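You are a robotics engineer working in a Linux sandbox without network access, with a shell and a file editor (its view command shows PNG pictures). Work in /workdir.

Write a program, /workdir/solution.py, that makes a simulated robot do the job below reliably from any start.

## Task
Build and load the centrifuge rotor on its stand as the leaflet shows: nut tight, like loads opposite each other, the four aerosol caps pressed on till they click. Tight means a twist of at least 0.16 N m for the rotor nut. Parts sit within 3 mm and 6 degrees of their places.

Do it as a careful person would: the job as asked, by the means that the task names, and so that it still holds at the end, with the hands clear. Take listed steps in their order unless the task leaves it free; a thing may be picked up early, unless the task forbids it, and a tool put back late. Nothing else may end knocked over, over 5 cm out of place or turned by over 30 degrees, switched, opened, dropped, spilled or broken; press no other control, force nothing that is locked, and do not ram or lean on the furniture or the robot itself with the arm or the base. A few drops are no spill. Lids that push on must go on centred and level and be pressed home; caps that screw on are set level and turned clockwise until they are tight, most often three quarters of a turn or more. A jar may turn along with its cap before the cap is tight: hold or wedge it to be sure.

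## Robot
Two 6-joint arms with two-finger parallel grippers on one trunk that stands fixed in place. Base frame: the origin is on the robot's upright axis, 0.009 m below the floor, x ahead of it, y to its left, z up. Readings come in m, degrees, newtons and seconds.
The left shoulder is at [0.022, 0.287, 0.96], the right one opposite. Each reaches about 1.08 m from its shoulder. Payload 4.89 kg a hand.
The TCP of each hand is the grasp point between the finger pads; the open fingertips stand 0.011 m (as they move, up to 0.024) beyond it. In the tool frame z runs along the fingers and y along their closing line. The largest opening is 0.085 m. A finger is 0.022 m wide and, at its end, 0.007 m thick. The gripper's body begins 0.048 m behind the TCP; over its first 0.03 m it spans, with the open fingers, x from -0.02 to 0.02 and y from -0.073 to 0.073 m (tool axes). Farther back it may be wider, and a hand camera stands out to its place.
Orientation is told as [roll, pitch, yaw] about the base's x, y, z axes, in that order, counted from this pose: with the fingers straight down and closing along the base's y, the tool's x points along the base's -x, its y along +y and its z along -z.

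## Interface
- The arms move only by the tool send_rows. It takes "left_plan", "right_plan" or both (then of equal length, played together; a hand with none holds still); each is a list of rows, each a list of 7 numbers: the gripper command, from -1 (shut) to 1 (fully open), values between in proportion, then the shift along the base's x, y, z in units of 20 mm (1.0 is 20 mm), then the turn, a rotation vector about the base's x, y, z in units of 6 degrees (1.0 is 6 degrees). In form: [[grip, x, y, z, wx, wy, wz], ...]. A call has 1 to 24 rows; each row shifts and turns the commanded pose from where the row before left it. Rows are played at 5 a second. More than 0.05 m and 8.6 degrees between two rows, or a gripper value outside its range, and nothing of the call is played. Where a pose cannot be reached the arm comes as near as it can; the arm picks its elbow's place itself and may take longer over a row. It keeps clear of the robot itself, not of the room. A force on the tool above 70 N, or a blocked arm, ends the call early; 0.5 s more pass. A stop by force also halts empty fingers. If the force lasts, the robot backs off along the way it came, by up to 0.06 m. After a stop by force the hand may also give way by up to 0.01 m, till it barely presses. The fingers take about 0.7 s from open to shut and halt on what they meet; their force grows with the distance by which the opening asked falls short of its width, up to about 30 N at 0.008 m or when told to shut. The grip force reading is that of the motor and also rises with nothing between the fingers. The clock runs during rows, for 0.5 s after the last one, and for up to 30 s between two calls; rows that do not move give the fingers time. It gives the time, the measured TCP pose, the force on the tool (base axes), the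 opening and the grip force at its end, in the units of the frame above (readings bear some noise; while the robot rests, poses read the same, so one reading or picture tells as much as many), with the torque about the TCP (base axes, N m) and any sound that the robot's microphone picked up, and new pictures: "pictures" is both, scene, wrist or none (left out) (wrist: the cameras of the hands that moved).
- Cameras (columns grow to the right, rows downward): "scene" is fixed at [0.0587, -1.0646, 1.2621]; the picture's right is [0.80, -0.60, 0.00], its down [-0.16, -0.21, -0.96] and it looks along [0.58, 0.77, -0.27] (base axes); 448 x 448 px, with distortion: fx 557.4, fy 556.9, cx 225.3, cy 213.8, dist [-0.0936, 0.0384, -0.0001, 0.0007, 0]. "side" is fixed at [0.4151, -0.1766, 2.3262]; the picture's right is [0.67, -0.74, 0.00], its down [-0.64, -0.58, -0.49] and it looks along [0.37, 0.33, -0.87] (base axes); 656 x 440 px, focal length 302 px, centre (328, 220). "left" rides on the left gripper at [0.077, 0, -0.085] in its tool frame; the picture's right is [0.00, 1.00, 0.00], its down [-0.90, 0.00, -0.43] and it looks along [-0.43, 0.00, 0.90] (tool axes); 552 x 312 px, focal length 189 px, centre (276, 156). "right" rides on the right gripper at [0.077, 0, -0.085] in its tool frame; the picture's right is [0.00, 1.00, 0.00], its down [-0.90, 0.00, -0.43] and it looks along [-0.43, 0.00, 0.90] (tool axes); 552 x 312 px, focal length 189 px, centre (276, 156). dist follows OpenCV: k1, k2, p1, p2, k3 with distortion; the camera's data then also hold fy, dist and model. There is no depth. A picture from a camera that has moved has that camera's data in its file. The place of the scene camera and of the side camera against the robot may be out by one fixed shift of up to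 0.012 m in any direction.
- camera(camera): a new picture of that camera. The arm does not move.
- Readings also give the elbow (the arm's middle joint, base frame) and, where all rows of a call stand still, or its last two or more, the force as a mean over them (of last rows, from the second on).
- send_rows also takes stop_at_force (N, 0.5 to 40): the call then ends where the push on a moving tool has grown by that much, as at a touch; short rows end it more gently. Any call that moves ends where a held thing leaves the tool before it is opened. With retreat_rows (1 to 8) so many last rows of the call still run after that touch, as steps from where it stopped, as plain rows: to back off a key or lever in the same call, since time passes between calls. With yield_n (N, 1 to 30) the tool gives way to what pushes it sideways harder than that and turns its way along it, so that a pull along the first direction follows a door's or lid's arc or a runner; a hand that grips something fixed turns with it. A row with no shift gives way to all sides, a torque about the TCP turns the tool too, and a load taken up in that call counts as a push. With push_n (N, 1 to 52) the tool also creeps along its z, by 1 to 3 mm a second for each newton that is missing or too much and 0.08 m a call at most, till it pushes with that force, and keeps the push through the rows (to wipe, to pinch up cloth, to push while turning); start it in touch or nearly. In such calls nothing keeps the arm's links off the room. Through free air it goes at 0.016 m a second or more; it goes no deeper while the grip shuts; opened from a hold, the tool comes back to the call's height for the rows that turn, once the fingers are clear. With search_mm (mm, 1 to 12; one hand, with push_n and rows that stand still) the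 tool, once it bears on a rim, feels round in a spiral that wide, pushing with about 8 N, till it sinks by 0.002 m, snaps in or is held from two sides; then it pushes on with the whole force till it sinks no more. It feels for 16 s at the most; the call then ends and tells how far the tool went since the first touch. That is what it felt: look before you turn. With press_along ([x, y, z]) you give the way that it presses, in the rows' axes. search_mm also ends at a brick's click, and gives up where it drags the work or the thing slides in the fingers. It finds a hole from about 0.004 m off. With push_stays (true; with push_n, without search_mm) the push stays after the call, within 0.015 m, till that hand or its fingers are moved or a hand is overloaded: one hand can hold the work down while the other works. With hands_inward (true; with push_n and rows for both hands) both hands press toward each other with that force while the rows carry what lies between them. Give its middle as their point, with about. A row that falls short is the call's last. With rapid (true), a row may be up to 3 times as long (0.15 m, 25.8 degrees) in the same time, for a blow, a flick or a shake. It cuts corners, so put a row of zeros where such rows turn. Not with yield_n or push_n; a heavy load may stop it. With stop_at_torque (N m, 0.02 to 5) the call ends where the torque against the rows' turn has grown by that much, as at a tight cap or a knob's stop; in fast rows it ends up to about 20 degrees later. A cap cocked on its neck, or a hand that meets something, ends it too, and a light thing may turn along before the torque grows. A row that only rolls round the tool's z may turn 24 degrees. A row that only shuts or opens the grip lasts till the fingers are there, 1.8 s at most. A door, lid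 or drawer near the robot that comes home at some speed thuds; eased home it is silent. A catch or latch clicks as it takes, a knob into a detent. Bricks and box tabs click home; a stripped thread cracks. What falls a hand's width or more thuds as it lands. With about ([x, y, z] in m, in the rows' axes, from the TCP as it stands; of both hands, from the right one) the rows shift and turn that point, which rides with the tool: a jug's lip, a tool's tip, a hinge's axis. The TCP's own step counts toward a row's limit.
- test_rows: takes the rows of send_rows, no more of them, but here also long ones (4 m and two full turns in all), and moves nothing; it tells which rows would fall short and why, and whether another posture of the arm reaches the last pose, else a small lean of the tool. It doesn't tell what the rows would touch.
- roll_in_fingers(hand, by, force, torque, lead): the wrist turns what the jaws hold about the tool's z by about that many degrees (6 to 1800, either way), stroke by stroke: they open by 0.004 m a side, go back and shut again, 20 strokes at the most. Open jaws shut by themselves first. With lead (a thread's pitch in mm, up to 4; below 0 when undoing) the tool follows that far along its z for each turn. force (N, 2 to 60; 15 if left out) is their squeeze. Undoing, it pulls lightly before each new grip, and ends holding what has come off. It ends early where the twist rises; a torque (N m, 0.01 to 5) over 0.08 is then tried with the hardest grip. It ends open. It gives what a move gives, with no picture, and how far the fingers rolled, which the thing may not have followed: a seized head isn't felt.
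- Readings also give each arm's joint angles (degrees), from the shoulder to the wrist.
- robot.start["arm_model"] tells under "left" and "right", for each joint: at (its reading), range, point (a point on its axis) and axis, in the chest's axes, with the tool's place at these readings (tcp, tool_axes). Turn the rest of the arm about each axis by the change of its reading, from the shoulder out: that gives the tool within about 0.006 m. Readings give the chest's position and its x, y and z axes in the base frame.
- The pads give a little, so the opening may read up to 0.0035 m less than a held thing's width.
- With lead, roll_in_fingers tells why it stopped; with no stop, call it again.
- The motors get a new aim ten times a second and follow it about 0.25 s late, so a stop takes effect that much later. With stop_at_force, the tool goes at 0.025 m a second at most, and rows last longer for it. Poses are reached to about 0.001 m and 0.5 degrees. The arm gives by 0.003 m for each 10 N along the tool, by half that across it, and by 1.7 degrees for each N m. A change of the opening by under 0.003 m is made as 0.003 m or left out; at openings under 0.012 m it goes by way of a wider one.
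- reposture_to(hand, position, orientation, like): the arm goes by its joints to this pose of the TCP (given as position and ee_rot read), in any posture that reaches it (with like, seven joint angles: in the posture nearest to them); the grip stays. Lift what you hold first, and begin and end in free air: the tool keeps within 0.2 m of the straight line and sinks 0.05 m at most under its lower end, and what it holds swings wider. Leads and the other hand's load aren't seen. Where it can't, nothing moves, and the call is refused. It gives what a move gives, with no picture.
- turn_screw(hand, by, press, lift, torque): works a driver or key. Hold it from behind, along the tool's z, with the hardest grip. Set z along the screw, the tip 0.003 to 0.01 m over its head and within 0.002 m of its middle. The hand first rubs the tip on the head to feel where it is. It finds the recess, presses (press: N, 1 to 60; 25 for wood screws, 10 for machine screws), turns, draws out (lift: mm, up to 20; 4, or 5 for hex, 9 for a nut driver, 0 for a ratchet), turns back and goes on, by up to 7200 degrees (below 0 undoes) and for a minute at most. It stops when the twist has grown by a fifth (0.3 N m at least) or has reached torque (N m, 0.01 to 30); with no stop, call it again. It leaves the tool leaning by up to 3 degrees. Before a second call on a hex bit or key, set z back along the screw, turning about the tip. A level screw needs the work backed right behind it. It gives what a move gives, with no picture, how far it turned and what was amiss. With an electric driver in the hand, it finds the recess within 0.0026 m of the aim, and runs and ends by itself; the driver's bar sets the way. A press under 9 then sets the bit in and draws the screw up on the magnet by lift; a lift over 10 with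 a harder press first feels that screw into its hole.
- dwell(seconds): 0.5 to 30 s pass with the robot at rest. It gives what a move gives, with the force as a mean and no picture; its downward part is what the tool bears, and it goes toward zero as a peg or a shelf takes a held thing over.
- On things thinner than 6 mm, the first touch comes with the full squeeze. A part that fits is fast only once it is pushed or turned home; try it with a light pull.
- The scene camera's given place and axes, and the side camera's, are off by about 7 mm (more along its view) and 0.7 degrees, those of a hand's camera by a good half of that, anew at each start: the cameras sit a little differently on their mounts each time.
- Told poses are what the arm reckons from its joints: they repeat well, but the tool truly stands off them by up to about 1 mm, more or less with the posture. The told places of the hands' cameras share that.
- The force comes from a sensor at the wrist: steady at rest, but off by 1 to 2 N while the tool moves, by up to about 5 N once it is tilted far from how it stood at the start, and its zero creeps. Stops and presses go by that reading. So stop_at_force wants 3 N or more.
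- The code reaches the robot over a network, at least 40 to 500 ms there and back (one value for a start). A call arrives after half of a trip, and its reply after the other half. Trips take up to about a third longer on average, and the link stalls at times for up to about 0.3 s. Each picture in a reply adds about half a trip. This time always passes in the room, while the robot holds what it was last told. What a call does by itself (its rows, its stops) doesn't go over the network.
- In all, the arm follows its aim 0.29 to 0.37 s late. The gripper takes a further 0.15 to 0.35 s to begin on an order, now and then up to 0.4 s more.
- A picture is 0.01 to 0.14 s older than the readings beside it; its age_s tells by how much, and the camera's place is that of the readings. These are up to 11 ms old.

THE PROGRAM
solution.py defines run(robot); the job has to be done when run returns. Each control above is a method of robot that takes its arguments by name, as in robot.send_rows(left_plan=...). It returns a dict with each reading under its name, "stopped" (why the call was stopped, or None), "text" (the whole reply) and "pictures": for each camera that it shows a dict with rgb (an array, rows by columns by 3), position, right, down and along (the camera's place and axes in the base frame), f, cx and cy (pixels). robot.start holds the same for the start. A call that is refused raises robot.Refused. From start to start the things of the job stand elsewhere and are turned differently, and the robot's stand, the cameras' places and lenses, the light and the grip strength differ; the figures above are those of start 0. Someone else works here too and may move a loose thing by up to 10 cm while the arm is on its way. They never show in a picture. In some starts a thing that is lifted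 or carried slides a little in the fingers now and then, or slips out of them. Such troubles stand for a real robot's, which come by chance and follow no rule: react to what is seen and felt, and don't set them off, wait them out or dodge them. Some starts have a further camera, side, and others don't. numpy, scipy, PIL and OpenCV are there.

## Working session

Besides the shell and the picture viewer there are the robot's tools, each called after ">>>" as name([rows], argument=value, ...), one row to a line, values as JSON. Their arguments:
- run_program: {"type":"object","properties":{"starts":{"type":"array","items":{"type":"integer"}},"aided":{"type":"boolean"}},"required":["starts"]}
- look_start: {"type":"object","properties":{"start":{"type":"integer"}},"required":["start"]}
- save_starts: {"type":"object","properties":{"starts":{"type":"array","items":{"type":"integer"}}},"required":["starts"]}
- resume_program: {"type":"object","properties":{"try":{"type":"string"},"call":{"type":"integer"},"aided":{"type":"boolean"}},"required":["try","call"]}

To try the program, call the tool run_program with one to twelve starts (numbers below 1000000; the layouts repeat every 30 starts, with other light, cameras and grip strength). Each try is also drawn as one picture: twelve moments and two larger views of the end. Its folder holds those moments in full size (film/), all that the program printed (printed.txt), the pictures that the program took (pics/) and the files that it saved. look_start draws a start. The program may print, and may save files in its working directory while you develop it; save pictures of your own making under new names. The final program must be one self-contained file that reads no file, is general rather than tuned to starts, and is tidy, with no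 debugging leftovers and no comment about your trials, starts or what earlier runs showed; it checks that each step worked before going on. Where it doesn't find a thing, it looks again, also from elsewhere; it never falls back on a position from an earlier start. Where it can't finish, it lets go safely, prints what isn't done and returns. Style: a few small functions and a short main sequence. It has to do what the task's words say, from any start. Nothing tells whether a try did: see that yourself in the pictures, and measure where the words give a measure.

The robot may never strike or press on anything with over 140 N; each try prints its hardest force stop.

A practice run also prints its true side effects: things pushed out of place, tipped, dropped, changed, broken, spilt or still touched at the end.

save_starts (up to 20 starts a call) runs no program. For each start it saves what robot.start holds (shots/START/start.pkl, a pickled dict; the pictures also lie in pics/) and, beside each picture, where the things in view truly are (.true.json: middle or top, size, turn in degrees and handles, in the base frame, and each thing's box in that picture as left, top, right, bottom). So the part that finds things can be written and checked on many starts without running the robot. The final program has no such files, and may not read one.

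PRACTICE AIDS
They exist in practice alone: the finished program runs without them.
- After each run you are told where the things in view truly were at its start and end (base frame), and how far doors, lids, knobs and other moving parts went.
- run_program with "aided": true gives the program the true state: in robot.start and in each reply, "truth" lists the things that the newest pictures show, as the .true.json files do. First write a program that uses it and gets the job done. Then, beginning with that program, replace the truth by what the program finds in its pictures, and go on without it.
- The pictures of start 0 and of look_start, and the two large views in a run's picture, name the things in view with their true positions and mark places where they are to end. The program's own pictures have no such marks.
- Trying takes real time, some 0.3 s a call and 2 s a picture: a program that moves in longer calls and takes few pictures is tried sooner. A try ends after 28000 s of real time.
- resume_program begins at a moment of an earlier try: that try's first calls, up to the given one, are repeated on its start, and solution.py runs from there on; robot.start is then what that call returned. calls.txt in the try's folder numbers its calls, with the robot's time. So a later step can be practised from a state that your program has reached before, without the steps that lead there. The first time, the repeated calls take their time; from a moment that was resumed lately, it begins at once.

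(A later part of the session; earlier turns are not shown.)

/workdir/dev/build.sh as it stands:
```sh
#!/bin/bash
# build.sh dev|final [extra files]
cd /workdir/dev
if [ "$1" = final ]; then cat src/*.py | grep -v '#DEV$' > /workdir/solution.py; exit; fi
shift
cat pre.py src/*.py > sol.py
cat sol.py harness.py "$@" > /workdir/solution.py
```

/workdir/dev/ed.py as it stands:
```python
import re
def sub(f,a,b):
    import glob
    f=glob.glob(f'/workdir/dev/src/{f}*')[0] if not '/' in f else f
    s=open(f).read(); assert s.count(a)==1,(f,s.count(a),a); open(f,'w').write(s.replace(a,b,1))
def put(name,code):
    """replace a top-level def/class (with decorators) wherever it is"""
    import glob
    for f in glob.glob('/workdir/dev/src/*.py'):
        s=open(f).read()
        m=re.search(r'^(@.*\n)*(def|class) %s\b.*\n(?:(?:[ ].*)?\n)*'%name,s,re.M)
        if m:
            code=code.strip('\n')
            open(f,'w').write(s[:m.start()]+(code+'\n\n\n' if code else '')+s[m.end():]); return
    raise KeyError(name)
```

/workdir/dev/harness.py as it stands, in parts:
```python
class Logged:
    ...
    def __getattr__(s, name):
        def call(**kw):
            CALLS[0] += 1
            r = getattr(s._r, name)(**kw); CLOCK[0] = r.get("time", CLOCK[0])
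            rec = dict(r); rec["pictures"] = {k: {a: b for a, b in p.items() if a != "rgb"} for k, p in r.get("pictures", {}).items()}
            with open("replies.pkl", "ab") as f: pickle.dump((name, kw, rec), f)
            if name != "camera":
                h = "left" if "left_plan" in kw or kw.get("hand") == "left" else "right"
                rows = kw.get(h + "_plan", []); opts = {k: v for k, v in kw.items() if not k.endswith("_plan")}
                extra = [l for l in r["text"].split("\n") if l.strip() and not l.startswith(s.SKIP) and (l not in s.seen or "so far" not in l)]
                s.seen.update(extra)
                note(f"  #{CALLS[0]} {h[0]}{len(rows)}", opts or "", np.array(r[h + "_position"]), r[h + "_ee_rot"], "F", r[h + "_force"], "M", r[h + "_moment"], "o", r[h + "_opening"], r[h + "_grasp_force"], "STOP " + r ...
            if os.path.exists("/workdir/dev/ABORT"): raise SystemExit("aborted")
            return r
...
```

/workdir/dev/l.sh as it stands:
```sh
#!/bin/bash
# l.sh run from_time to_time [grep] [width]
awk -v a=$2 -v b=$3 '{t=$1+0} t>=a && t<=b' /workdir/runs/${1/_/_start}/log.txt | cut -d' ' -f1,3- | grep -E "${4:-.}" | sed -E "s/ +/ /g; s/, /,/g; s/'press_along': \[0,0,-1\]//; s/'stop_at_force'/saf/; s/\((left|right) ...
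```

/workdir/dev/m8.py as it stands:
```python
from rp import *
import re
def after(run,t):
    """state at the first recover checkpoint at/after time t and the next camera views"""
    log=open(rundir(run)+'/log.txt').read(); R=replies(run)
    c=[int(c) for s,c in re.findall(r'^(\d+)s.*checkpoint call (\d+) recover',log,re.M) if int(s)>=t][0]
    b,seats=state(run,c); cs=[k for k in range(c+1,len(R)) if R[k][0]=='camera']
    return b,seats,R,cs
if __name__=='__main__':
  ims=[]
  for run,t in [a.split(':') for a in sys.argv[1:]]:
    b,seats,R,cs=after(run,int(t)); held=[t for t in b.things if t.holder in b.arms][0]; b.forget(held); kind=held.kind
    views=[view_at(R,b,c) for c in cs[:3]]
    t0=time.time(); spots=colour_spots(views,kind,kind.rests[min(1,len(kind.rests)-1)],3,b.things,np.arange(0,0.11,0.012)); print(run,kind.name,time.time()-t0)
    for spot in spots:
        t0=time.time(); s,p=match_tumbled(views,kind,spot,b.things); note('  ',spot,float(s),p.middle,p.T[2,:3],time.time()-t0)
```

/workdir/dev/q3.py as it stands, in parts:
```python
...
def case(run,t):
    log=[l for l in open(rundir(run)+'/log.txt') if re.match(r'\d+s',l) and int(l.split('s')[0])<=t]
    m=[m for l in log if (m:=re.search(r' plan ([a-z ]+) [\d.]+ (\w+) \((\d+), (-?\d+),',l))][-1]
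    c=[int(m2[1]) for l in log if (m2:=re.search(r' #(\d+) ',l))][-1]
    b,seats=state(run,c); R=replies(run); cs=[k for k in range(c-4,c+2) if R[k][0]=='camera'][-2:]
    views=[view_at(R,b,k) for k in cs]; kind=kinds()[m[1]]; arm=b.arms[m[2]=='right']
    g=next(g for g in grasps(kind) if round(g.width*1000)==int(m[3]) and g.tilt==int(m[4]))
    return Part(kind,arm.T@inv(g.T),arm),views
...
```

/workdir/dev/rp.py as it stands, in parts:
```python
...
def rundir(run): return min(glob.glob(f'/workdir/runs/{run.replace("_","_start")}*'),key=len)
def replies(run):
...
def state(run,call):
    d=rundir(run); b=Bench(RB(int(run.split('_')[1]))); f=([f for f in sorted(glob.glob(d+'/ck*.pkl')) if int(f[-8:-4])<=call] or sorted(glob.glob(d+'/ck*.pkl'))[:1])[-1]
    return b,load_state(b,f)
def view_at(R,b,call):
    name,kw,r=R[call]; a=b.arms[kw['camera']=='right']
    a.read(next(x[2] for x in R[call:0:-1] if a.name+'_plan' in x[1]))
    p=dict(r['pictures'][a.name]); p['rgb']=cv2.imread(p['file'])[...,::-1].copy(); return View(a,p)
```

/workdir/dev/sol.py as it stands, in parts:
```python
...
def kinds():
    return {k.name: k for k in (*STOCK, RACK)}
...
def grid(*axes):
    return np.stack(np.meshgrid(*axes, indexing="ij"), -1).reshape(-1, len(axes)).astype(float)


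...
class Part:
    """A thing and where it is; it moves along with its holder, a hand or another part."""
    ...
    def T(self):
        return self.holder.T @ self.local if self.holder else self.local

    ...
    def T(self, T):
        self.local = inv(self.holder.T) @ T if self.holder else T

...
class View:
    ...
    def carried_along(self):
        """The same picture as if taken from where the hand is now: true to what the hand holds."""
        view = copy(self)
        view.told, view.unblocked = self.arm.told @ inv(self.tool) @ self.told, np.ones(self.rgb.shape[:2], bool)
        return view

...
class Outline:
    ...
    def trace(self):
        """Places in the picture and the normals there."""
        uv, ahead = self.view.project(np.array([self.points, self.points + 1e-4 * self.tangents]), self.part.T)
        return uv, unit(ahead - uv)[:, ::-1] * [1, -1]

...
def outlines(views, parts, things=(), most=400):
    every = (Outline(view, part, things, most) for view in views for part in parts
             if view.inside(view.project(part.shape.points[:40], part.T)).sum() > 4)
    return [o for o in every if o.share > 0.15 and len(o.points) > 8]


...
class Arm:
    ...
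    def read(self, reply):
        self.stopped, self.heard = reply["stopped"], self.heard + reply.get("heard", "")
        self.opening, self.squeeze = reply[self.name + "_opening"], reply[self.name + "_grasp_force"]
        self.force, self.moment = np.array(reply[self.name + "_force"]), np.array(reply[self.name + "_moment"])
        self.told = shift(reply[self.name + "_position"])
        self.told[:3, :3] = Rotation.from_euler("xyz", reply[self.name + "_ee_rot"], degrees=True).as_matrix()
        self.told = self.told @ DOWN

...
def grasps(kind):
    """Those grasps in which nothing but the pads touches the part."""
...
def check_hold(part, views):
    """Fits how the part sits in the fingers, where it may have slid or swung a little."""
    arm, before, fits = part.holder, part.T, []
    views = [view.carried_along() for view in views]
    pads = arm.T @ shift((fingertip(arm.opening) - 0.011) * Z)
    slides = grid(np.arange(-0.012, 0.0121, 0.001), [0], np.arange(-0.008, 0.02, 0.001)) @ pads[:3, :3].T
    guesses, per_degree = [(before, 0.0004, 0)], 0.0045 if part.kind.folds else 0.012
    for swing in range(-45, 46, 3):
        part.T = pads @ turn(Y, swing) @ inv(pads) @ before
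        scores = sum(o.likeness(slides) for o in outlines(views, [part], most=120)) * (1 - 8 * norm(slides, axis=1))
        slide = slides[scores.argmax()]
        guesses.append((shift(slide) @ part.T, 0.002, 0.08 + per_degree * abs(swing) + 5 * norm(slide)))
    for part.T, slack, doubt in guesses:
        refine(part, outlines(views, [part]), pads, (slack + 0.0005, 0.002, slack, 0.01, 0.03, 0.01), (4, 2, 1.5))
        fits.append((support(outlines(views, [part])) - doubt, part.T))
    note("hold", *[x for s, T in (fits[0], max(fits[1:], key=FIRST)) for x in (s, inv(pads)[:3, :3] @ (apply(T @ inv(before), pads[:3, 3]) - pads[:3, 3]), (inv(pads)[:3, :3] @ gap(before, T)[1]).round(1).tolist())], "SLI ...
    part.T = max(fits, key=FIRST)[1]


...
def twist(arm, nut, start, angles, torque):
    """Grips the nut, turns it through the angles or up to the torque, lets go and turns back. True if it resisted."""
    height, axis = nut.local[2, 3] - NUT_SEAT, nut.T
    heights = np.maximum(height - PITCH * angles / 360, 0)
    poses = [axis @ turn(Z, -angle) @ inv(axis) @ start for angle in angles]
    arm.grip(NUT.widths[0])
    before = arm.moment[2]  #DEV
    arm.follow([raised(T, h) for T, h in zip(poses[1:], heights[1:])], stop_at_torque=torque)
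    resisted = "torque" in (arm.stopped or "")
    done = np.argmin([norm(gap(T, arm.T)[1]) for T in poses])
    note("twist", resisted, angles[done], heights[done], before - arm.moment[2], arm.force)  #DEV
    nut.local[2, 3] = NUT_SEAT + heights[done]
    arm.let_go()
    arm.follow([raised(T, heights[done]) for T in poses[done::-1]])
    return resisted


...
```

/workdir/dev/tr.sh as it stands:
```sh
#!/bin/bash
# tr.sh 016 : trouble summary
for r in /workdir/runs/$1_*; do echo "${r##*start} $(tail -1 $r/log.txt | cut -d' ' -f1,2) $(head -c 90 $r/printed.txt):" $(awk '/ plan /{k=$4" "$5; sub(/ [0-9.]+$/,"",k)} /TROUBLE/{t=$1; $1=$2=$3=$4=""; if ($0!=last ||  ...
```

View /tmp/end.png

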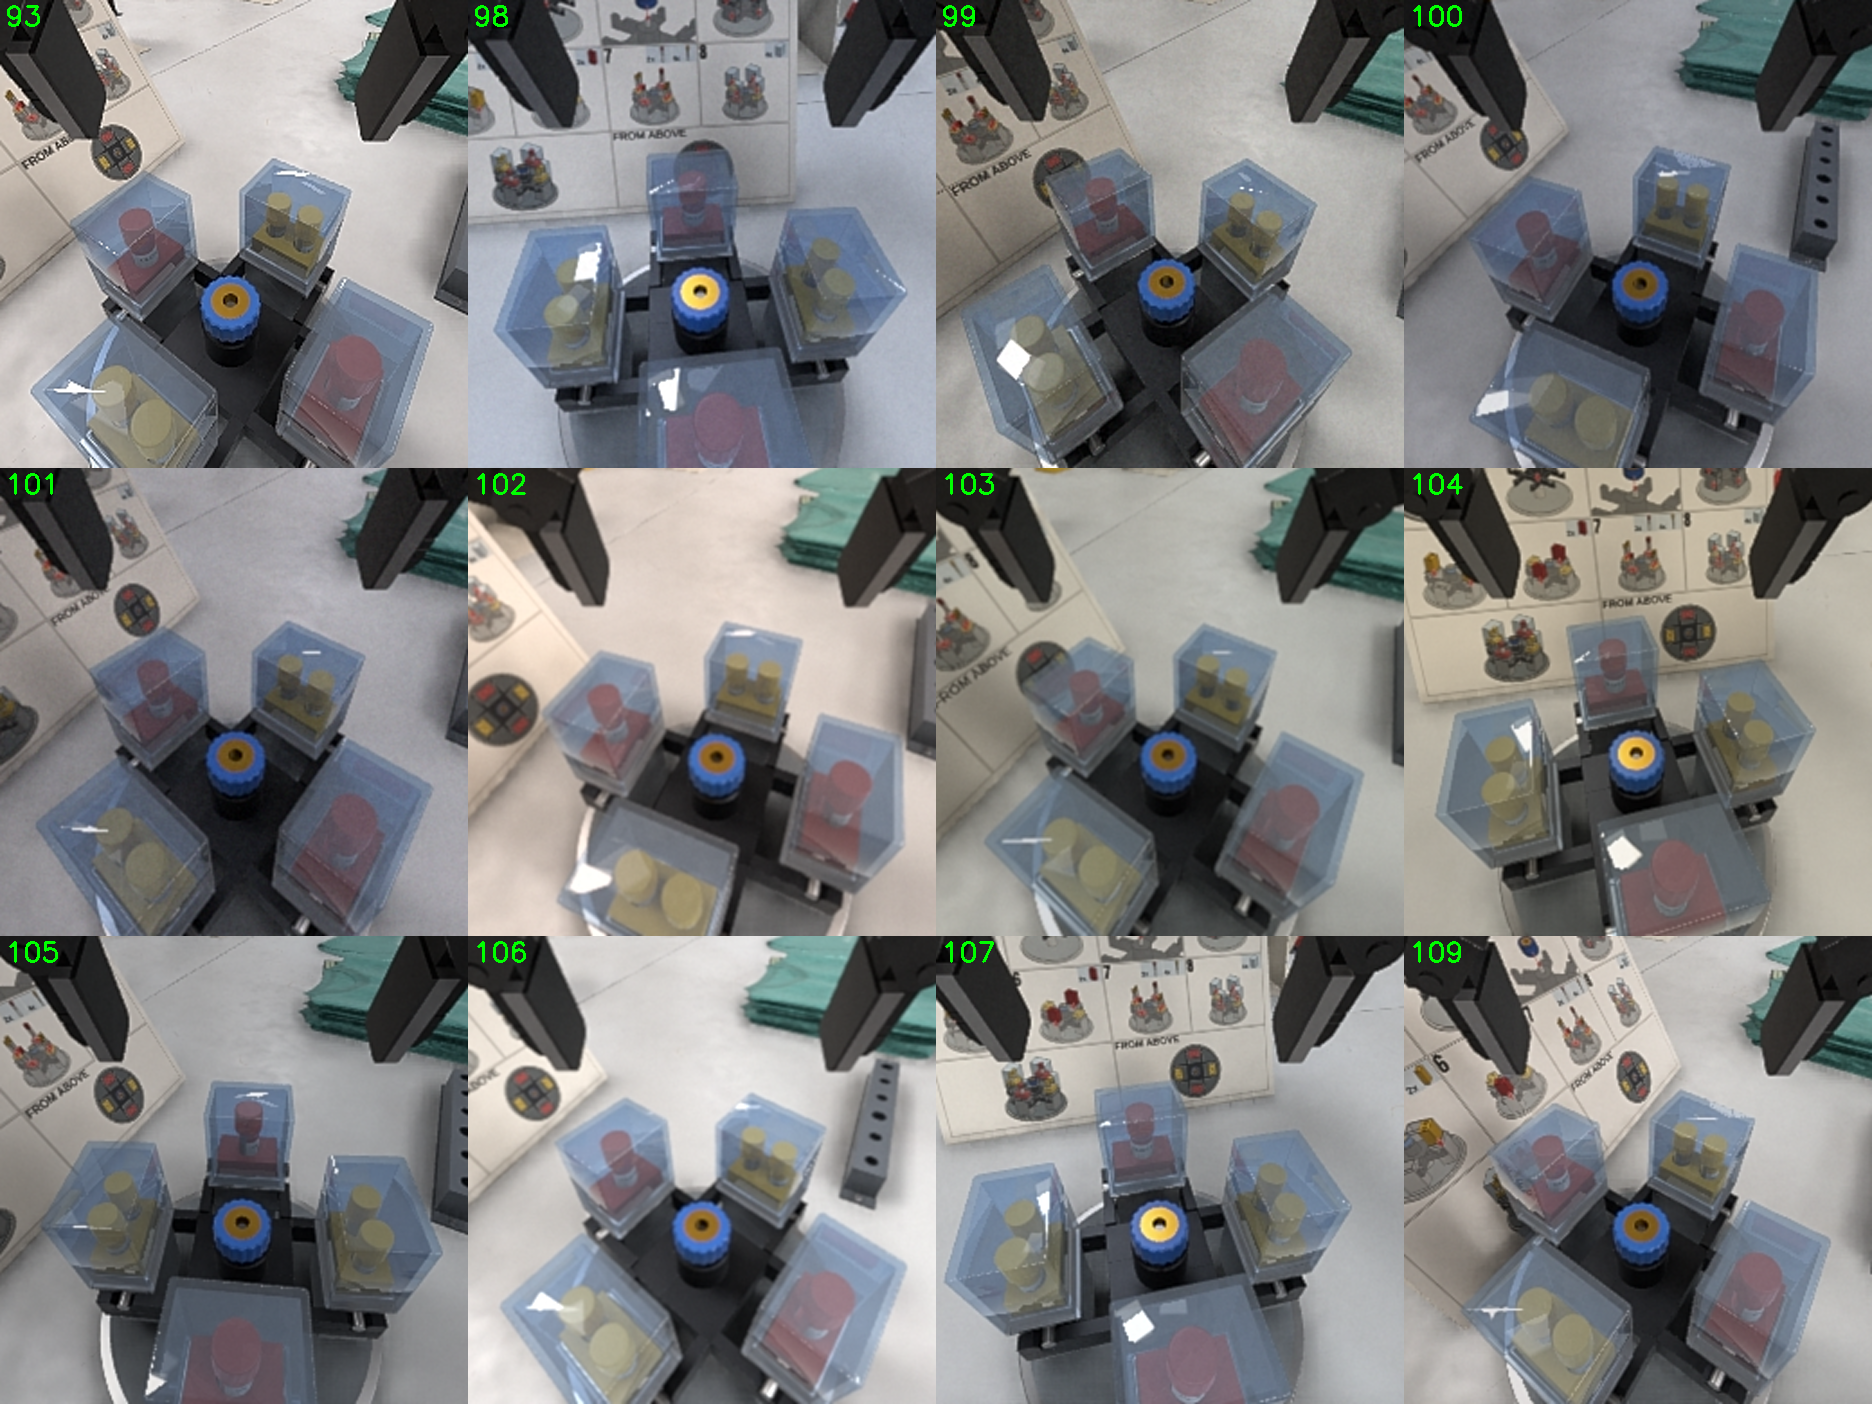

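```bash
cd /workdir/dev && cat > q16.py <<'E'
from rp import *
for d in sorted(glob.glob('/workdir/runs/02[34]*')):
    run=os.path.basename(d).replace('_start','_'); R=replies(run)
    cs=[c for c in range(1,len(R)) if 'stop_at_torque' in R[c][1]][-3:]
    out=[]
    for c in cs:
        h='left' if 'left_plan' in R[c][1] else 'right'
        out.append('T%.2f open %.2f grip %.2f end %.2f %s'%(R[c][1]['stop_at_torque'],*[R[k][2][h+'_moment'][2] for k in (c-2,c-1,c)],R[c][2]['stopped'][11:18]))
    print(run,*out,sep=' | ')
print(R[c][2]['stopped'])
E
python3 q16.py
```

```text
023_86 | T0.12 open 0.00 grip 0.00 end -0.16 row 24  | T0.25 open 0.00 grip 0.00 end -0.08 row 6 ( | T0.25 open 0.00 grip -0.01 end -0.28 row 3 (
023_87 | T0.12 open 0.02 grip -0.01 end -0.13 row 17  | T0.25 open 0.03 grip 0.03 end -0.17 row 8 ( | T0.25 open 0.05 grip 0.05 end -0.28 row 3 (
023_88 | T0.12 open 0.01 grip 0.03 end -0.16 row 18  | T0.25 open 0.03 grip 0.03 end -0.28 row 9 ( | T0.25 open 0.02 grip 0.01 end -0.30 row 7 (
023_89 | T0.12 open 0.00 grip 0.00 end -0.21 row 24  | T0.25 open -0.01 grip 0.00 end -0.12 row 5 ( | T0.25 open -0.01 grip -0.01 end -0.31 row 3 (
023_90 | T0.12 open 0.00 grip 0.00 end -0.18 row 24  | T0.25 open -0.01 grip -0.01 end -0.28 row 7 ( | T0.25 open -0.01 grip 0.00 end -0.27 row 3 (
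023_91 | T0.12 open 0.03 grip -0.02 end -0.26 row 18  | T0.25 open -0.01 grip 0.01 end -0.25 row 3 ( | T0.25 open 0.02 grip 0.00 end -0.31 row 3 (
023_92 | T0.12 open 0.01 grip -0.01 end -0.18 row 15  | T0.25 open -0.01 grip 0.03 end -0.18 row 8 ( | T0.25 open -0.01 grip 0.01 end -0.29 row 6 (
023_93 | T0.12 open -0.01 grip -0.03 end -0.17 row 24  | T0.25 open -0.01 grip 0.00 end 0.00 row 7 ( | T0.25 open -0.01 grip -0.01 end -0.28 row 3 (
023_94 | T0.12 open -0.02 grip -0.03 end -0.29 row 12  | T0.25 open -0.02 grip -0.01 end -0.19 row 3 ( | T0.25 open -0.02 grip 0.00 end -0.29 row 3 (
023_95 | T0.12 open 0.00 grip 0.01 end -0.21 row 24  | T0.25 open 0.00 grip 0.01 end -0.27 row 3 ( | T0.25 open 0.02 grip 0.01 end -0.19 row 3 (
023_96 | T0.12 open 0.04 grip 0.07 end -0.26 row 5 ( | T0.25 open 0.05 grip 0.09 end -0.03 row 3 ( | T0.25 open 0.03 grip 0.05 end -0.22 row 3 (
023_97 | T0.12 open 0.00 grip 0.00 end -0.17 row 18  | T0.25 open 0.01 grip 0.02 end -0.20 row 7 ( | T0.25 open 0.01 grip 0.01 end -0.27 row 3 (
024_100 | T0.12 open 0.03 grip 0.04 end -0.13 row 18  | T0.25 open 0.05 grip 0.06 end -0.18 row 8 ( | T0.25 open 0.03 grip 0.01 end -0.27 row 6 (
024_101 | T0.12 open 0.02 grip 0.05 end -0.17 row 18  | T0.25 open 0.03 grip 0.02 end -0.01 row 7 ( | T0.25 open 0.02 grip 0.02 end -0.25 row 3 (
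024_102 | T0.12 open 0.00 grip 0.00 end -0.14 row 17  | T0.25 open 0.00 grip 0.00 end -0.07 row 8 ( | T0.25 open 0.00 grip 0.00 end -0.30 row 3 (
024_103 | T0.12 open 0.02 grip 0.00 end -0.17 row 18  | T0.25 open 0.00 grip 0.01 end -0.03 row 6 ( | T0.25 open 0.01 grip 0.02 end -0.13 row 3 (
024_104 | T0.12 open -0.01 grip 0.01 end -0.20 row 16  | T0.25 open 0.01 grip -0.05 end -0.21 row 5 ( | T0.25 open 0.02 grip 0.01 end -0.21 row 6 (
024_105 | T0.12 open 0.00 grip 0.03 end -0.15 row 24  | T0.25 open 0.00 grip 0.01 end -0.08 row 6 ( | T0.25 open 0.00 grip -0.01 end -0.26 row 5 (
024_106 | T0.12 open 0.02 grip 0.02 end -0.16 row 18  | T0.25 open 0.02 grip 0.02 end -0.25 row 7 ( | T0.25 open 0.02 grip 0.02 end -0.25 row 3 (
024_107 | T0.12 open -0.02 grip 0.11 end -0.22 row 4 ( | T0.25 open -0.01 grip 0.02 end -0.19 row 4 ( | T0.25 open -0.01 grip 0.00 end -0.22 row 3 (
024_109 | T0.12 open 0.02 grip 0.02 end -0.17 row 24  | T0.25 open 0.01 grip 0.04 end -0.20 row 7 ( | T0.25 open 0.02 grip 0.01 end -0.28 row 5 (
024_93 | T0.12 open -0.02 grip -0.01 end -0.17 row 22  | T0.25 open -0.04 grip -0.03 end -0.27 row 13  | T0.25 open -0.02 grip -0.03 end -0.30 row 3 (
024_98 | T0.12 open -0.01 grip -0.06 end 0.02 row 13  | T0.25 open -0.02 grip 0.01 end -0.14 row 15  | T0.25 open -0.02 grip -0.01 end -0.30 row 7 (
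024_99 | T0.12 open -0.01 grip -0.02 end -0.19 row 5 ( | T0.25 open -0.02 grip -0.03 end -0.26 row 6 ( | T0.25 open 0.00 grip -0.03 end -0.21 row 5 (
stopped in row 5 (left hand): the torque grew by the amount asked; the commanded pose is now the measured one
```

```bash
cd /workdir/dev && cat q3.py; ./l.sh 024_101 925 985 "checkpoint|#" 120 | head -40
```

```text
from m8 import *
def case(run,t):
    log=[l for l in open(rundir(run)+'/log.txt') if re.match(r'\d+s',l) and int(l.split('s')[0])<=t]
    m=[m for l in log if (m:=re.search(r' plan ([a-z ]+) [\d.]+ (\w+) \((\d+), (-?\d+),',l))][-1]
    c=[int(m2[1]) for l in log if (m2:=re.search(r' #(\d+) ',l))][-1]
    b,seats=state(run,c); R=replies(run); cs=[k for k in range(c-4,c+2) if R[k][0]=='camera'][-2:]
    views=[view_at(R,b,k) for k in cs]; kind=kinds()[m[1]]; arm=b.arms[m[2]=='right']
    g=next(g for g in grasps(kind) if round(g.width*1000)==int(m[3]) and g.tilt==int(m[4]))
    return Part(kind,arm.T@inv(g.T),arm),views
if __name__=='__main__':
  ims=[]
  for run,t in [a.split(':') for a in sys.argv[1:]]:
    p,views=case(run,int(t)); t0=time.time(); print(run,t,end=' '); check_hold(p,views)
    v=views[-1]; im=cv2.resize(v.rgb,None,fx=2,fy=2,interpolation=cv2.INTER_CUBIC)
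    for o in outlines([v],[p],most=1000):
        for q in (o.trace()[0]+.5)*2-.5: cv2.circle(im,(int(q[0]*16),int(q[1]*16)),8,(0,255,0),-1,cv2.LINE_AA,4)
    ims.append(im[100:520,400:700])
  print(time.time()-t0); cv2.imwrite('/workdir/view/a.png',np.hstack(ims)[...,::-1])
925s #401 l24 [973.7 339.9 930.2] [0.1,-30.0,-82.7] F [-1.8,-0.1,1.5] o 0.0696 0 
927s #402 l3 [983.5 337.9 834.5] [0.1,-30.1,-82.7] F [-2.1,0.8,3.8] o 0.0696 0 
929s #404 l1 [980.6 354.7 809.1] [0.1,-30.0,-82.7] F [-1.6,-0.5,3.0] o 0.0696 0 
931s #405 l1 {saf: 4} [980.7 354.9 774.6] [0.1,-30.0,-82.7] F [-0.8,0.3,2.4] o 0.0696 0.1 
934s #407 l1 [980.7 354.9 775. ] [0.2,-30.0,-82.7] F [-0.9,-0.2,2.4] o 0.0588 35.9 
939s #408 l20 [680.2 265.1 804.7] [0.2,-30.1,-0.4] F [1.4,-0.6,1.2] o 0.0588 35.4 
942s #410 l9 {saf: 4} [681.3 265.3 775. ] [0.1,-29.8,0.0] F [1.4,-1.4,3.3] o 0.0588 35.6 
944s #411 l1 [680.9 265.4 773.4] [0.1,-29.8,0.0] F [1.4,-1.5,1.3] o 0.0696 0.1 
945s #412 l3 [690. 265.9 823.3] [0.1,-29.8,0.0] F [0.5,-1.7,0.4] o 0.0696 0 
950s #414 l15 [751.2 265.3 815.6] [-0.2,40.1,0.1] F [-0.8,1.6,1.2] o 0.0696 0.1 
951s #416 l1 [734.9 265.2 802.9] [-0.2,40.0,-0.4] F [-1.9,2.4,1.3] o 0.0696 0.1 
954s #417 l1 {saf: 4} [735.2 264.9 767.7] [-0.2,40.0,-0.4] F [-2.3,2.1,0.5] o 0.0696 0.1 
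956s #419 l1 [735.3 264.9 768. ] [-0.2,39.9,-0.4] F [-2.0,2.6,0.9] o 0.0588 35.7 
961s #420 l18 [789. 161.5 964. ] [0.6,-30.0,-4.7] F [1.2,-1.6,0.2] o 0.0588 35.9 
963s #422 l5 [785.2 106.8 964.2] [0.7,-48.9,-4.9] F [2.5,-2.6,0.7] o 0.0588 35.6 
968s #424 l16 {saf: 4} [785.6 110.4 916.1] [0.7,-48.8,-5.4] F [2.2,-1.3,0.5] o 0.0588 35.8 STOP row 9 : touch
971s #425 l7 [789.3 165.1 964.3] [1.0,-30.0,-5.3] F [1.7,-0.8,0.7] o 0.0588 35.5 
973s #427 l5 [785.7 109.7 962.9] [1.4,-48.7,-5.7] F [1.9,-1.8,0.3] o 0.0588 36.1 
978s #429 l16 {saf: 4} [785.3 109.5 914.1] [0.4,-43.6,-5.9] F [2.0,-2.2,1.3] o 0.0588 36 STOP row 9 : touch
980s #430 l7 [789.3 165.4 968.3] [0.9,-26.1,-6.0] F [1.0,-0.9,0.2] o 0.0588 36.1 
983s #432 l5 [785.7 110.2 968.1] [0.6,-43.7,-5.8] F [2.2,-1.5,0.3] o 0.0588 36.2 
983s == checkpoint call 433 recover
```

```bash
cd /workdir/dev && cat > q17.py <<'E'
from q3 import *
ims=[]
for run,t in [a.split(':') for a in sys.argv[1:]]:
    row=[]
    for k in (0,1):
        p,views=case(run,int(t)); print(run,t,k,end=' '); check_hold(p,views[k:k+1])
        v=views[k]; im=cv2.resize(v.rgb,None,fx=2,fy=2,interpolation=cv2.INTER_CUBIC)
        for o in outlines([v.carried_along()],[p],most=1000):
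            for q in (o.trace()[0]+.5)*2-.5: cv2.circle(im,(int(q[0]*16),int(q[1]*16)),8,(0,255,0),-1,cv2.LINE_AA,4)
        row.append(im[100:560,340:760])
    ims.append(np.vstack(row))
cv2.imwrite('/tmp/a.png',np.hstack(ims)[...,::-1])
E
python3 q17.py 024_101:963 024_101:973 024_101:983 024_104:972
```

```text
024_101 963 0 hold 0.271 [-0.3  0.5 -0. ] [0.0, 0.2, 0.0] 0.483 [-15.5  -0.1  21.6] [-0.1, -18.4, 0.1] SLID
024_101 963 1 hold 0.318 [-0.3 -0.2 -0.1] [-0.1, 0.6, 0.1] 0.365 [-9.4 -0.3 12.2] [0.1, -7.9, -0.1] SLID
024_101 973 0 hold 0.304 [ 0.2 -0.1 -0.1] [0.0, 1.0, 0.0] 0.375 [-13.6  -0.3  21.8] [0.0, -14.0, -0.1] SLID
024_101 973 1 hold 0.357 [-0.2  0.4  0.1] [-0.0, -1.8, 0.0] 0.384 [-8.8  0.1  9.7] [-0.0, -5.8, 0.0] SLIDTraceback (most recent call last):
  File "/workdir/dev/q17.py", line 6, in <module>
    p,views=case(run,int(t)); print(run,t,k,end=' '); check_hold(p,views[k:k+1])
            ~~~~^^^^^^^^^^^^
  File "/workdir/dev/q3.py", line 7, in case
    views=[view_at(R,b,k) for k in cs]; kind=kinds()[m[1]]; arm=b.arms[m[2]=='right']
                                             ~~~~~~~^^^^^^
KeyError: 'aside cap'
```

View /tmp/a.png

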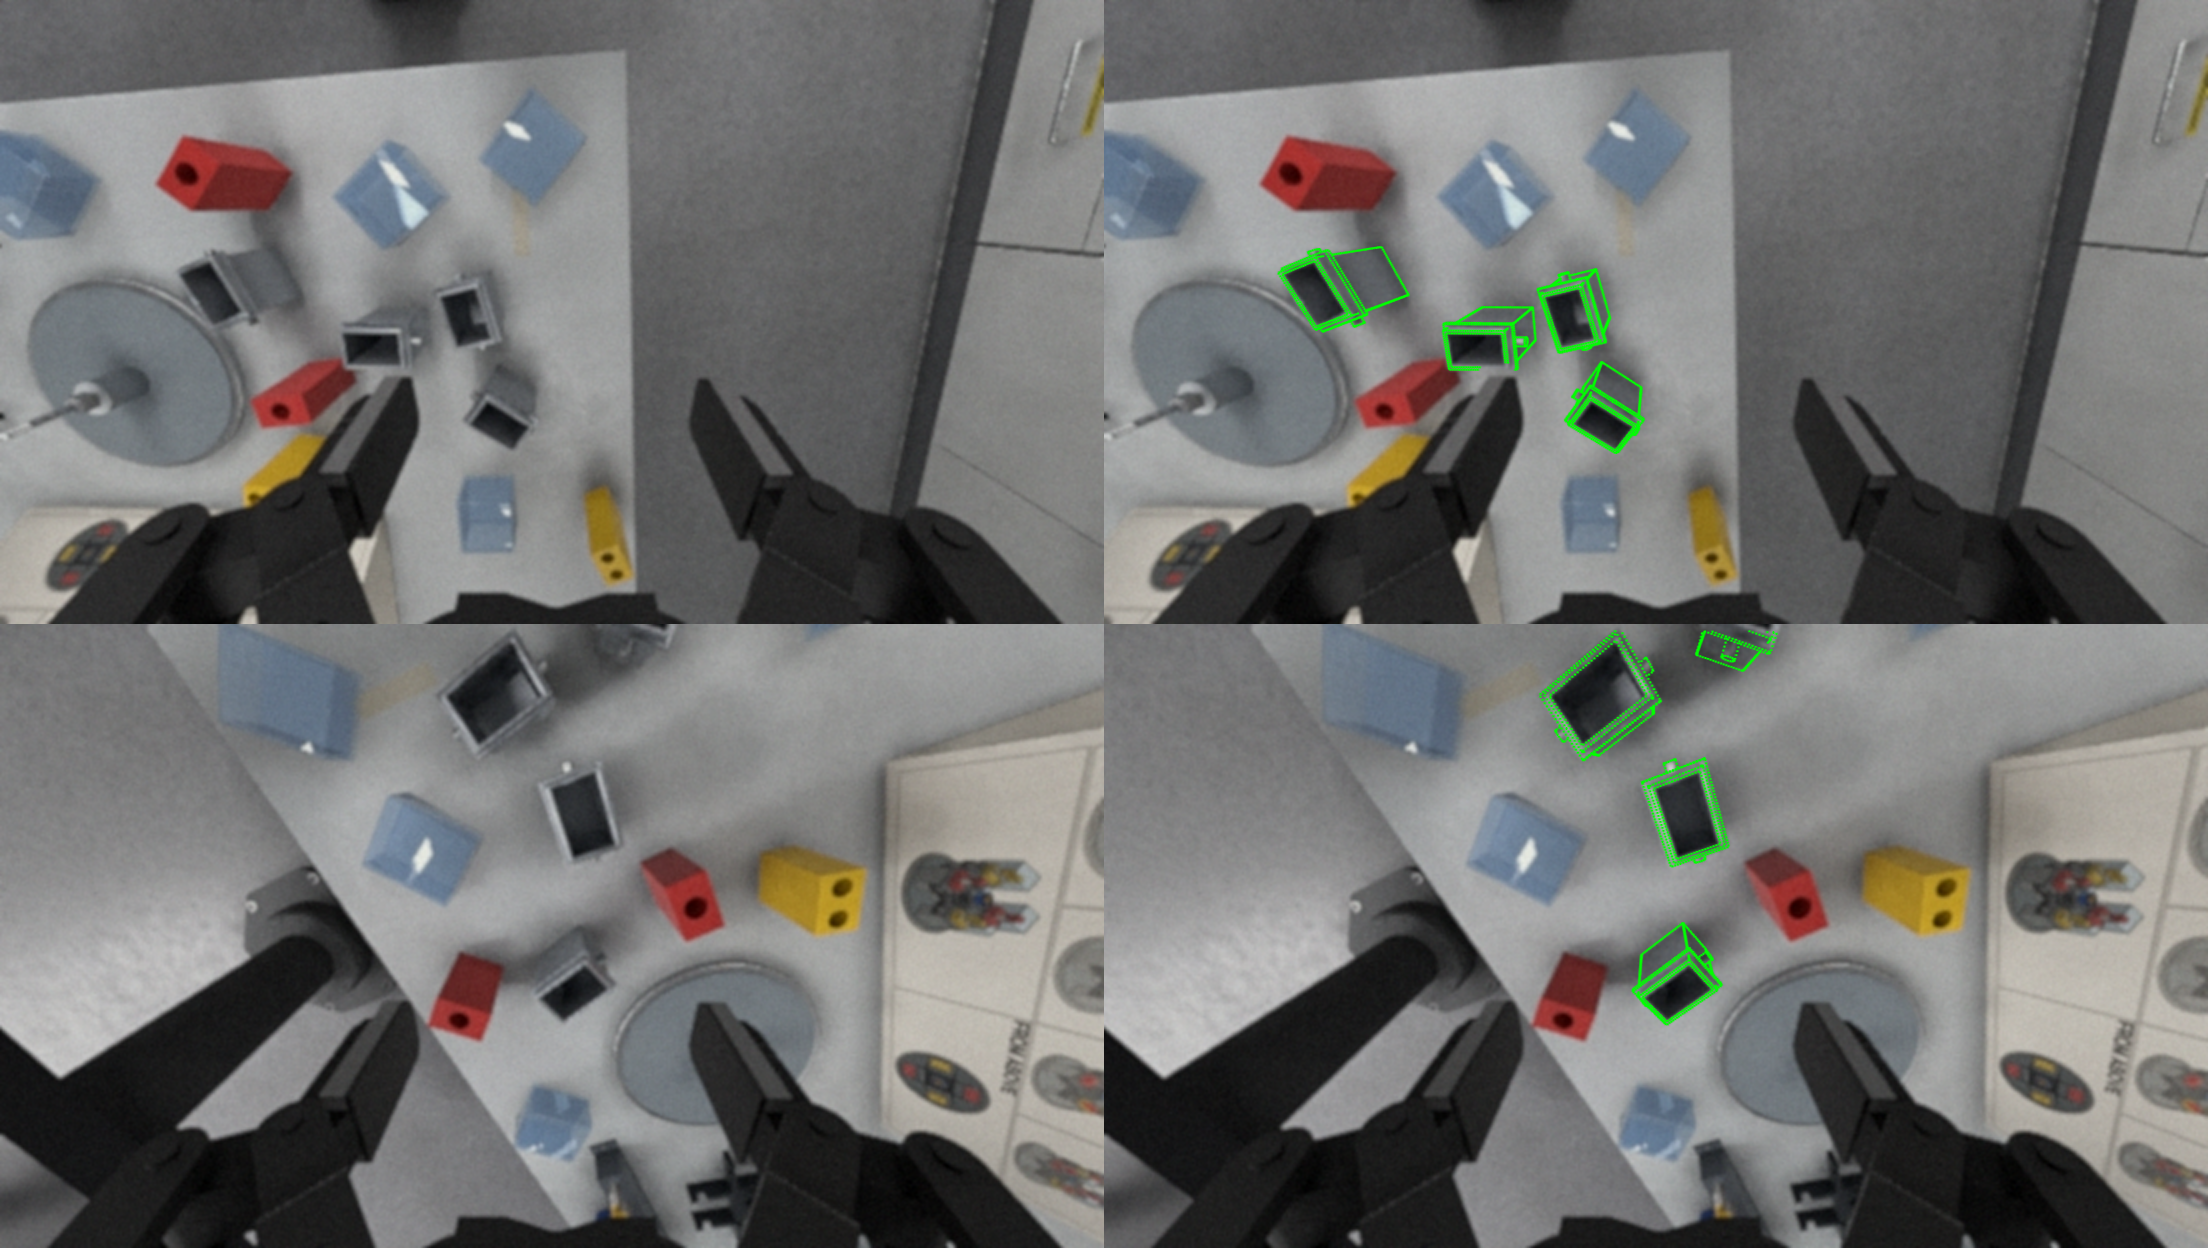

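```bash
cd /workdir/dev && cat m8.py | head -40; python3 - <<'E'
from ed import *
sub('8_','grid(np.arange(-0.012, 0.0121, 0.001), [0], np.arange(-0.008, 0.02, 0.001)) @','MM * grid(np.arange(-20, 21), [0], np.arange(-8, 30)) @')
E
./build.sh dev; python3 q3.py 024_101:963 024_104:972
```

```text
from rp import *
import re
def after(run,t):
    """state at the first recover checkpoint at/after time t and the next camera views"""
    log=open(rundir(run)+'/log.txt').read(); R=replies(run)
    c=[int(c) for s,c in re.findall(r'^(\d+)s.*checkpoint call (\d+) recover',log,re.M) if int(s)>=t][0]
    b,seats=state(run,c); cs=[k for k in range(c+1,len(R)) if R[k][0]=='camera']
    return b,seats,R,cs
if __name__=='__main__':
  ims=[]
  for run,t in [a.split(':') for a in sys.argv[1:]]:
    b,seats,R,cs=after(run,int(t)); held=[t for t in b.things if t.holder in b.arms][0]; b.forget(held); kind=held.kind
    views=[view_at(R,b,c) for c in cs[:3]]
    t0=time.time(); spots=colour_spots(views,kind,kind.rests[min(1,len(kind.rests)-1)],3,b.things,np.arange(0,0.11,0.012)); print(run,kind.name,time.time()-t0)
    for spot in spots:
        t0=time.time(); s,p=match_tumbled(views,kind,spot,b.things); note('  ',spot,float(s),p.middle,p.T[2,:3],time.time()-t0)
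024_101 963 hold 0.268 [-0.4  0.3 -0.1] [-0.0, 0.4, 0.0] 0.31 [-15.8   0.1  24.3] [-0.1, -14.5, 0.1] SLID
024_104 972 hold 0.247 [-0.2  0.3  0. ] [-0.1, -0.7, 0.2] 0.316 [-2.  -0.1 -4.9] [-0.1, 9.3, 0.1] SLID
0.875542402267456
```

```bash
cd /workdir/dev && cat > q18.py <<'E'
# replay first hold checks of final moves; report any that differ from the log
from m8 import *
out=[]; sol.note=lambda *a: out.append(a)
n=0
for run in sys.argv[1:]:
    lines=open(rundir(run)+'/log.txt').read().split('\n'); R=replies(run); m=None
    for l in lines:
        if (x:=re.search(r' #(\d+) ',l)): c=int(x[1])
        if ' plan ' in l: m=re.search(r' plan ([a-z ]+) [\d.]+ (\w+) \((\d+), (-?\d+),.*True',l)
        if ' hold ' in l and m:
            b,seats=state(run,c); views=[view_at(R,b,k) for k in (c-1,c+1) if R[k][0]=='camera']
            kind=kinds()[m[1]]; arm=b.arms[m[2]=='right']; s0=float(l.split(' hold ')[1].split()[0]); res=[]
            for g in [g for g in grasps(kind) if round(g.width*1000)==int(m[3]) and g.tilt==int(m[4])]:
                check_hold(Part(kind,arm.T@inv(g.T),arm),views); res.append(out[-1])
                if abs(out[-1][1]-s0)<.02: break
            o=min(res,key=lambda o:abs(o[1]-s0)); n+=1
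            if o[-1] or 'SLID' in l: print(run,kind.name,'LOG',re.sub(r'\s+',' ',l.split(' hold ')[1]).split(']',2)[2],'NOW %.2f'%o[4],(o[5]*1000).round(1),o[6],o[-1],flush=True)
            m=None
print(n)
E
(timeout 570 python3 -u q18.py 024_104 024_101 024_98 024_93 023_95 021_80 024_102 024_103 > o1 2>&1 & timeout 570 python3 -u q18.py 023_96 023_92 024_106 023_86 023_94 021_85 024_107 024_109 > o2 2>&1; wait); cat o1 o2
```

```text
024_104 cap LOG  0.416 [-7.8 -0.4 14.6] [0.4, 38.8, -0.1] SLID NOW 0.42 [-7.2 -0.4 15.4] [0.4, 37.3, -0.3] SLID
024_101 yellow adapter LOG  0.746 [1.3 0. 5.6] [-0.1, -1.4, 0.1] SLID NOW 0.74 [1.2 0.  5.5] [0.1, -1.1, -0.0] SLID
024_101 yellow tube LOG  0.761 [-2.6 -0. 2.4] [0.0, -0.9, -0.0]  NOW 0.75 [-2.9 -0.1  2.4] [0.1, -1.0, -0.0] SLID
024_101 cap LOG  0.301 [1.9 0.1 2.3] [0.2, -6.5, -0.2]  NOW 0.31 [-15.8   0.1  24.3] [-0.1, -14.5, 0.1] SLID
024_98 yellow tube LOG  0.63 [-2.8 -0.6 5.9] [-0.2, -1.0, 0.1] SLID NOW 0.63 [-3.  -0.6  6. ] [-0.2, -1.2, 0.1] SLID
024_98 yellow tube LOG  0.578 [-1.7 -0. 4.1] [-0.4, -0.9, 0.3] SLID NOW 0.66 [-0.1 -0.3  3.1] [-0.5, -3.0, 0.4] SLID
024_98 cap LOG  0.616 [ 1.5 -0.2 4.8] [-0.2, -3.0, 0.1] SLID NOW 0.60 [ 1.7 -0.2  5.6] [-0.1, -2.8, 0.0] SLID
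024_93 yellow adapter LOG  0.631 [0.8 0.1 2.7] [0.0, -2.6, -0.0] SLID NOW 0.63 [0.5 0.1 2.7] [0.0, -2.7, -0.1] SLID
024_93 cap LOG  0.553 [-12.2 -0.1 12.2] [0.1, -16.7, -0.0] SLID NOW 0.55 [-12.8   0.   12.1] [0.0, -16.7, 0.1] SLID
023_95 red adapter LOG  0.854 [2.5 0.6 7.7] [-0.1, -1.4, 0.1] SLID NOW 0.85 [1.6 0.6 8.1] [-0.0, -1.2, 0.0] SLID
023_95 red adapter LOG  0.836 [ 1.2 0.4 -1.6] [-0.0, 0.1, 0.0] SLID NOW 0.86 [ 1.4  0.4 -1.5] [-0.0, -0.0, 0.1] SLID
023_95 yellow tube LOG  0.548 [-3. -0. 5.1] [0.3, 0.8, -0.2] SLID NOW 0.58 [-2.2  0.2  2.8] [0.4, 0.1, -0.3] 
023_95 yellow tube LOG  0.593 [-1. 0.9 1.5] [-0.1, -0.2, 0.1] SLID NOW 0.55 [-1.2  0.9  2.5] [-0.2, -0.3, 0.1] SLID
023_95 cap LOG  0.64 [ 0.8 -0.1 -1.5] [0.1, 2.5, -0.0] SLID NOW 0.66 [ 0.1 -0.1 -0.3] [0.0, 2.8, 0.1] 
023_95 cap LOG  0.588 [1.2 0.3 0.4] [-0.6, 3.8, 0.7] SLID NOW 0.61 [1.3 0.3 0.1] [-0.1, 5.0, -0.1] SLID
021_80 red adapter LOG  0.719 [ 1. -0.2 -1.6] [-0.0, -0.4, 0.0] SLID NOW 0.79 [ 0.6 -0.2 -1.8] [0.0, 0.0, -0.0] SLID
021_80 yellow tube LOG  0.618 [1.6 0.5 0. ] [0.0, -17.6, -0.0] SLID NOW 0.57 [4.4 0.4 0.4] [0.2, -6.0, -0.1] SLID
021_80 yellow tube LOG  0.669 [-0.8 0.9 0.6] [-0.1, -1.6, -0.0]  NOW 0.77 [-1.2  0.8  0. ] [-0.2, -1.8, -0.0] SLID
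021_80 cap LOG  0.613 [-0.9 0.1 -1.3] [0.1, 2.4, -0.1] SLID NOW 0.71 [-0.1  0.1 -1.9] [0.1, 2.3, -0.1] SLID
021_80 cap LOG  0.501 [ 0.7 0.4 -3.1] [-0.1, -0.1, 0.1] SLID NOW 0.58 [-0.2  0.4 -1.1] [-0.1, 2.5, 0.1] 
024_102 cap LOG  0.743 [ 1.1 0.5 -2.8] [0.1, 0.9, 0.0] SLID NOW 0.74 [-0.3  0.5 -1.7] [0.2, 0.9, -0.1] 
164
023_96 bucket LOG  0.771 [ 2.2 -0.5 4.3] [0.1, -2.9, 0.2] SLID NOW 0.76 [ 2.7 -0.4  3.8] [-0.1, -3.1, 0.1] SLID
023_96 bucket LOG  0.71 [ 1.8 -0.3 3. ] [0.0, -0.3, 0.1] SLID NOW 0.71 [ 1.8 -0.3  3.5] [0.1, -0.6, 0.0] SLID
023_96 yellow tube LOG  0.633 [-1.5 -0.2 1.2] [-0.0, -0.4, 0.0]  NOW 0.67 [-2.2 -0.2  1.1] [-0.0, -0.6, 0.0] SLID
023_92 yellow tube LOG  0.697 [-0.3 -0.5 3.7] [0.1, -1.7, -0.0] SLID NOW 0.72 [-1.4 -0.5  4.1] [-0.0, -1.7, 0.0] 
023_92 cap LOG  0.74 [ 3.3 -0.1 5.2] [0.1, -0.5, 0.0] SLID NOW 0.73 [ 1.9 -0.   6.1] [0.0, -0.5, 0.0] SLID
024_106 yellow tube LOG  0.743 [-2.8 0.1 2.8] [0.2, -1.1, -0.0]  NOW 0.74 [-3.3  0.1  2.3] [0.3, -1.2, -0.0] SLID
023_86 bucket LOG  0.675 [ 0.7 -0.3 7.3] [0.2, 2.2, -0.4] SLID NOW 0.69 [-0.  -0.2  7.8] [0.1, 2.4, -0.1] SLID
023_86 red adapter LOG  0.819 [ 1.1 -0.1 6.4] [-0.3, -0.8, 0.1] SLID NOW 0.82 [ 1.6 -0.2  6.8] [-0.1, -0.7, 0.0] SLID
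023_94 bucket LOG  0.772 [2.8 0.5 0.6] [0.1, -4.0, 0.0] SLID NOW 0.78 [2.  0.5 1.1] [0.1, -3.9, 0.0] SLID
023_94 red adapter LOG  0.725 [1.3 0.4 3.2] [0.1, -1.6, -0.1] SLID NOW 0.70 [1.  0.2 1.9] [-0.0, -2.6, 0.0] SLID
023_94 cap LOG  0.724 [ 1.6 -0.1 -2.7] [0.1, 2.8, -0.1] SLID NOW 0.74 [-0.3 -0.1 -1.9] [-0.1, 0.6, 0.1] SLID
023_94 cap LOG  0.711 [1.3 0.8 2.6] [0.0, -4.2, -0.1] SLID NOW 0.69 [0.5 0.9 2.7] [-0.1, -3.4, -0.0] SLID
021_85 yellow tube LOG  0.746 [-2.2 -0.3 2.2] [-0.2, -1.0, 0.0]  NOW 0.74 [-1.2 -0.2 -0.1] [-0.2, -2.2, 0.0] SLID
021_85 cap LOG  0.685 [-0.8 0.1 -0.9] [0.0, -1.1, -0.0]  NOW 0.70 [-0.3  0.  -2.1] [-0.1, -1.2, 0.0] SLID
024_107 yellow tube LOG  0.632 [-1.1 0.6 1.8] [-0.1, -1.7, 0.0]  NOW 0.62 [-2.2  0.7  2.5] [-0.0, -1.6, 0.0] SLID
024_107 cap LOG  0.69 [ 0.6 0.3 -2.2] [0.0, 0.9, 0.1] SLID NOW 0.71 [ 0.2  0.3 -1.4] [-0.0, 0.8, 0.1] SLID
162
```

```bash
cd /workdir/runs && for k in "target stand" "target cross" " swing "; do echo "$k: $(grep -h "$k" 02[134]*/log.txt | awk '{print $NF}' | sort -g | awk '{a[NR]=$1} END{print NR, a[1],a[2],a[3],a[4],a[5],a[8],a[12],a[20],a[int(NR/20)],a[int(NR/2)]}')"; done; grep -h "moved\|gone" <(cd ../dev; for r in 011 012 016 018 021 023 024; do ./tr.sh $r; done) | grep -o "[0-9]*s \[[a-z ]*\] \(moved\|gone\)" | tr '\n' ';'
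```

```text
target stand: 144 0.496 0.545 0.552 0.557 0.56 0.593 0.625 0.669 0.573 0.728
target cross: 292 0.499 0.503 0.509 0.515 0.521 0.544 0.584 0.621 0.593 0.701
 swing : 1383 0.261 0.284 0.309 0.317 0.321 0.343 0.371 0.421 0.504 0.699
937s [cap] gone;980s [cap] gone;70s [cross] gone;441s [bucket] moved;690s [red adapter] moved;329s [bucket] moved;77s [cross] gone;475s [bucket] moved;626s [red adapter] moved;737s [cap] moved;416s [bucket] moved;622s [red adapter] moved;741s [cap] moved;777s [cap] moved;512s [red tube] moved;99s [cross] gone;866s [cap] moved;529s [yellow adapter] moved;742s [cap] moved;945s [cap] gone;101s [nut] gone;728s [red adapter] moved;460s [bucket] moved;418s [bucket] gone;192s [cross] moved;129s [nut] gone;
```

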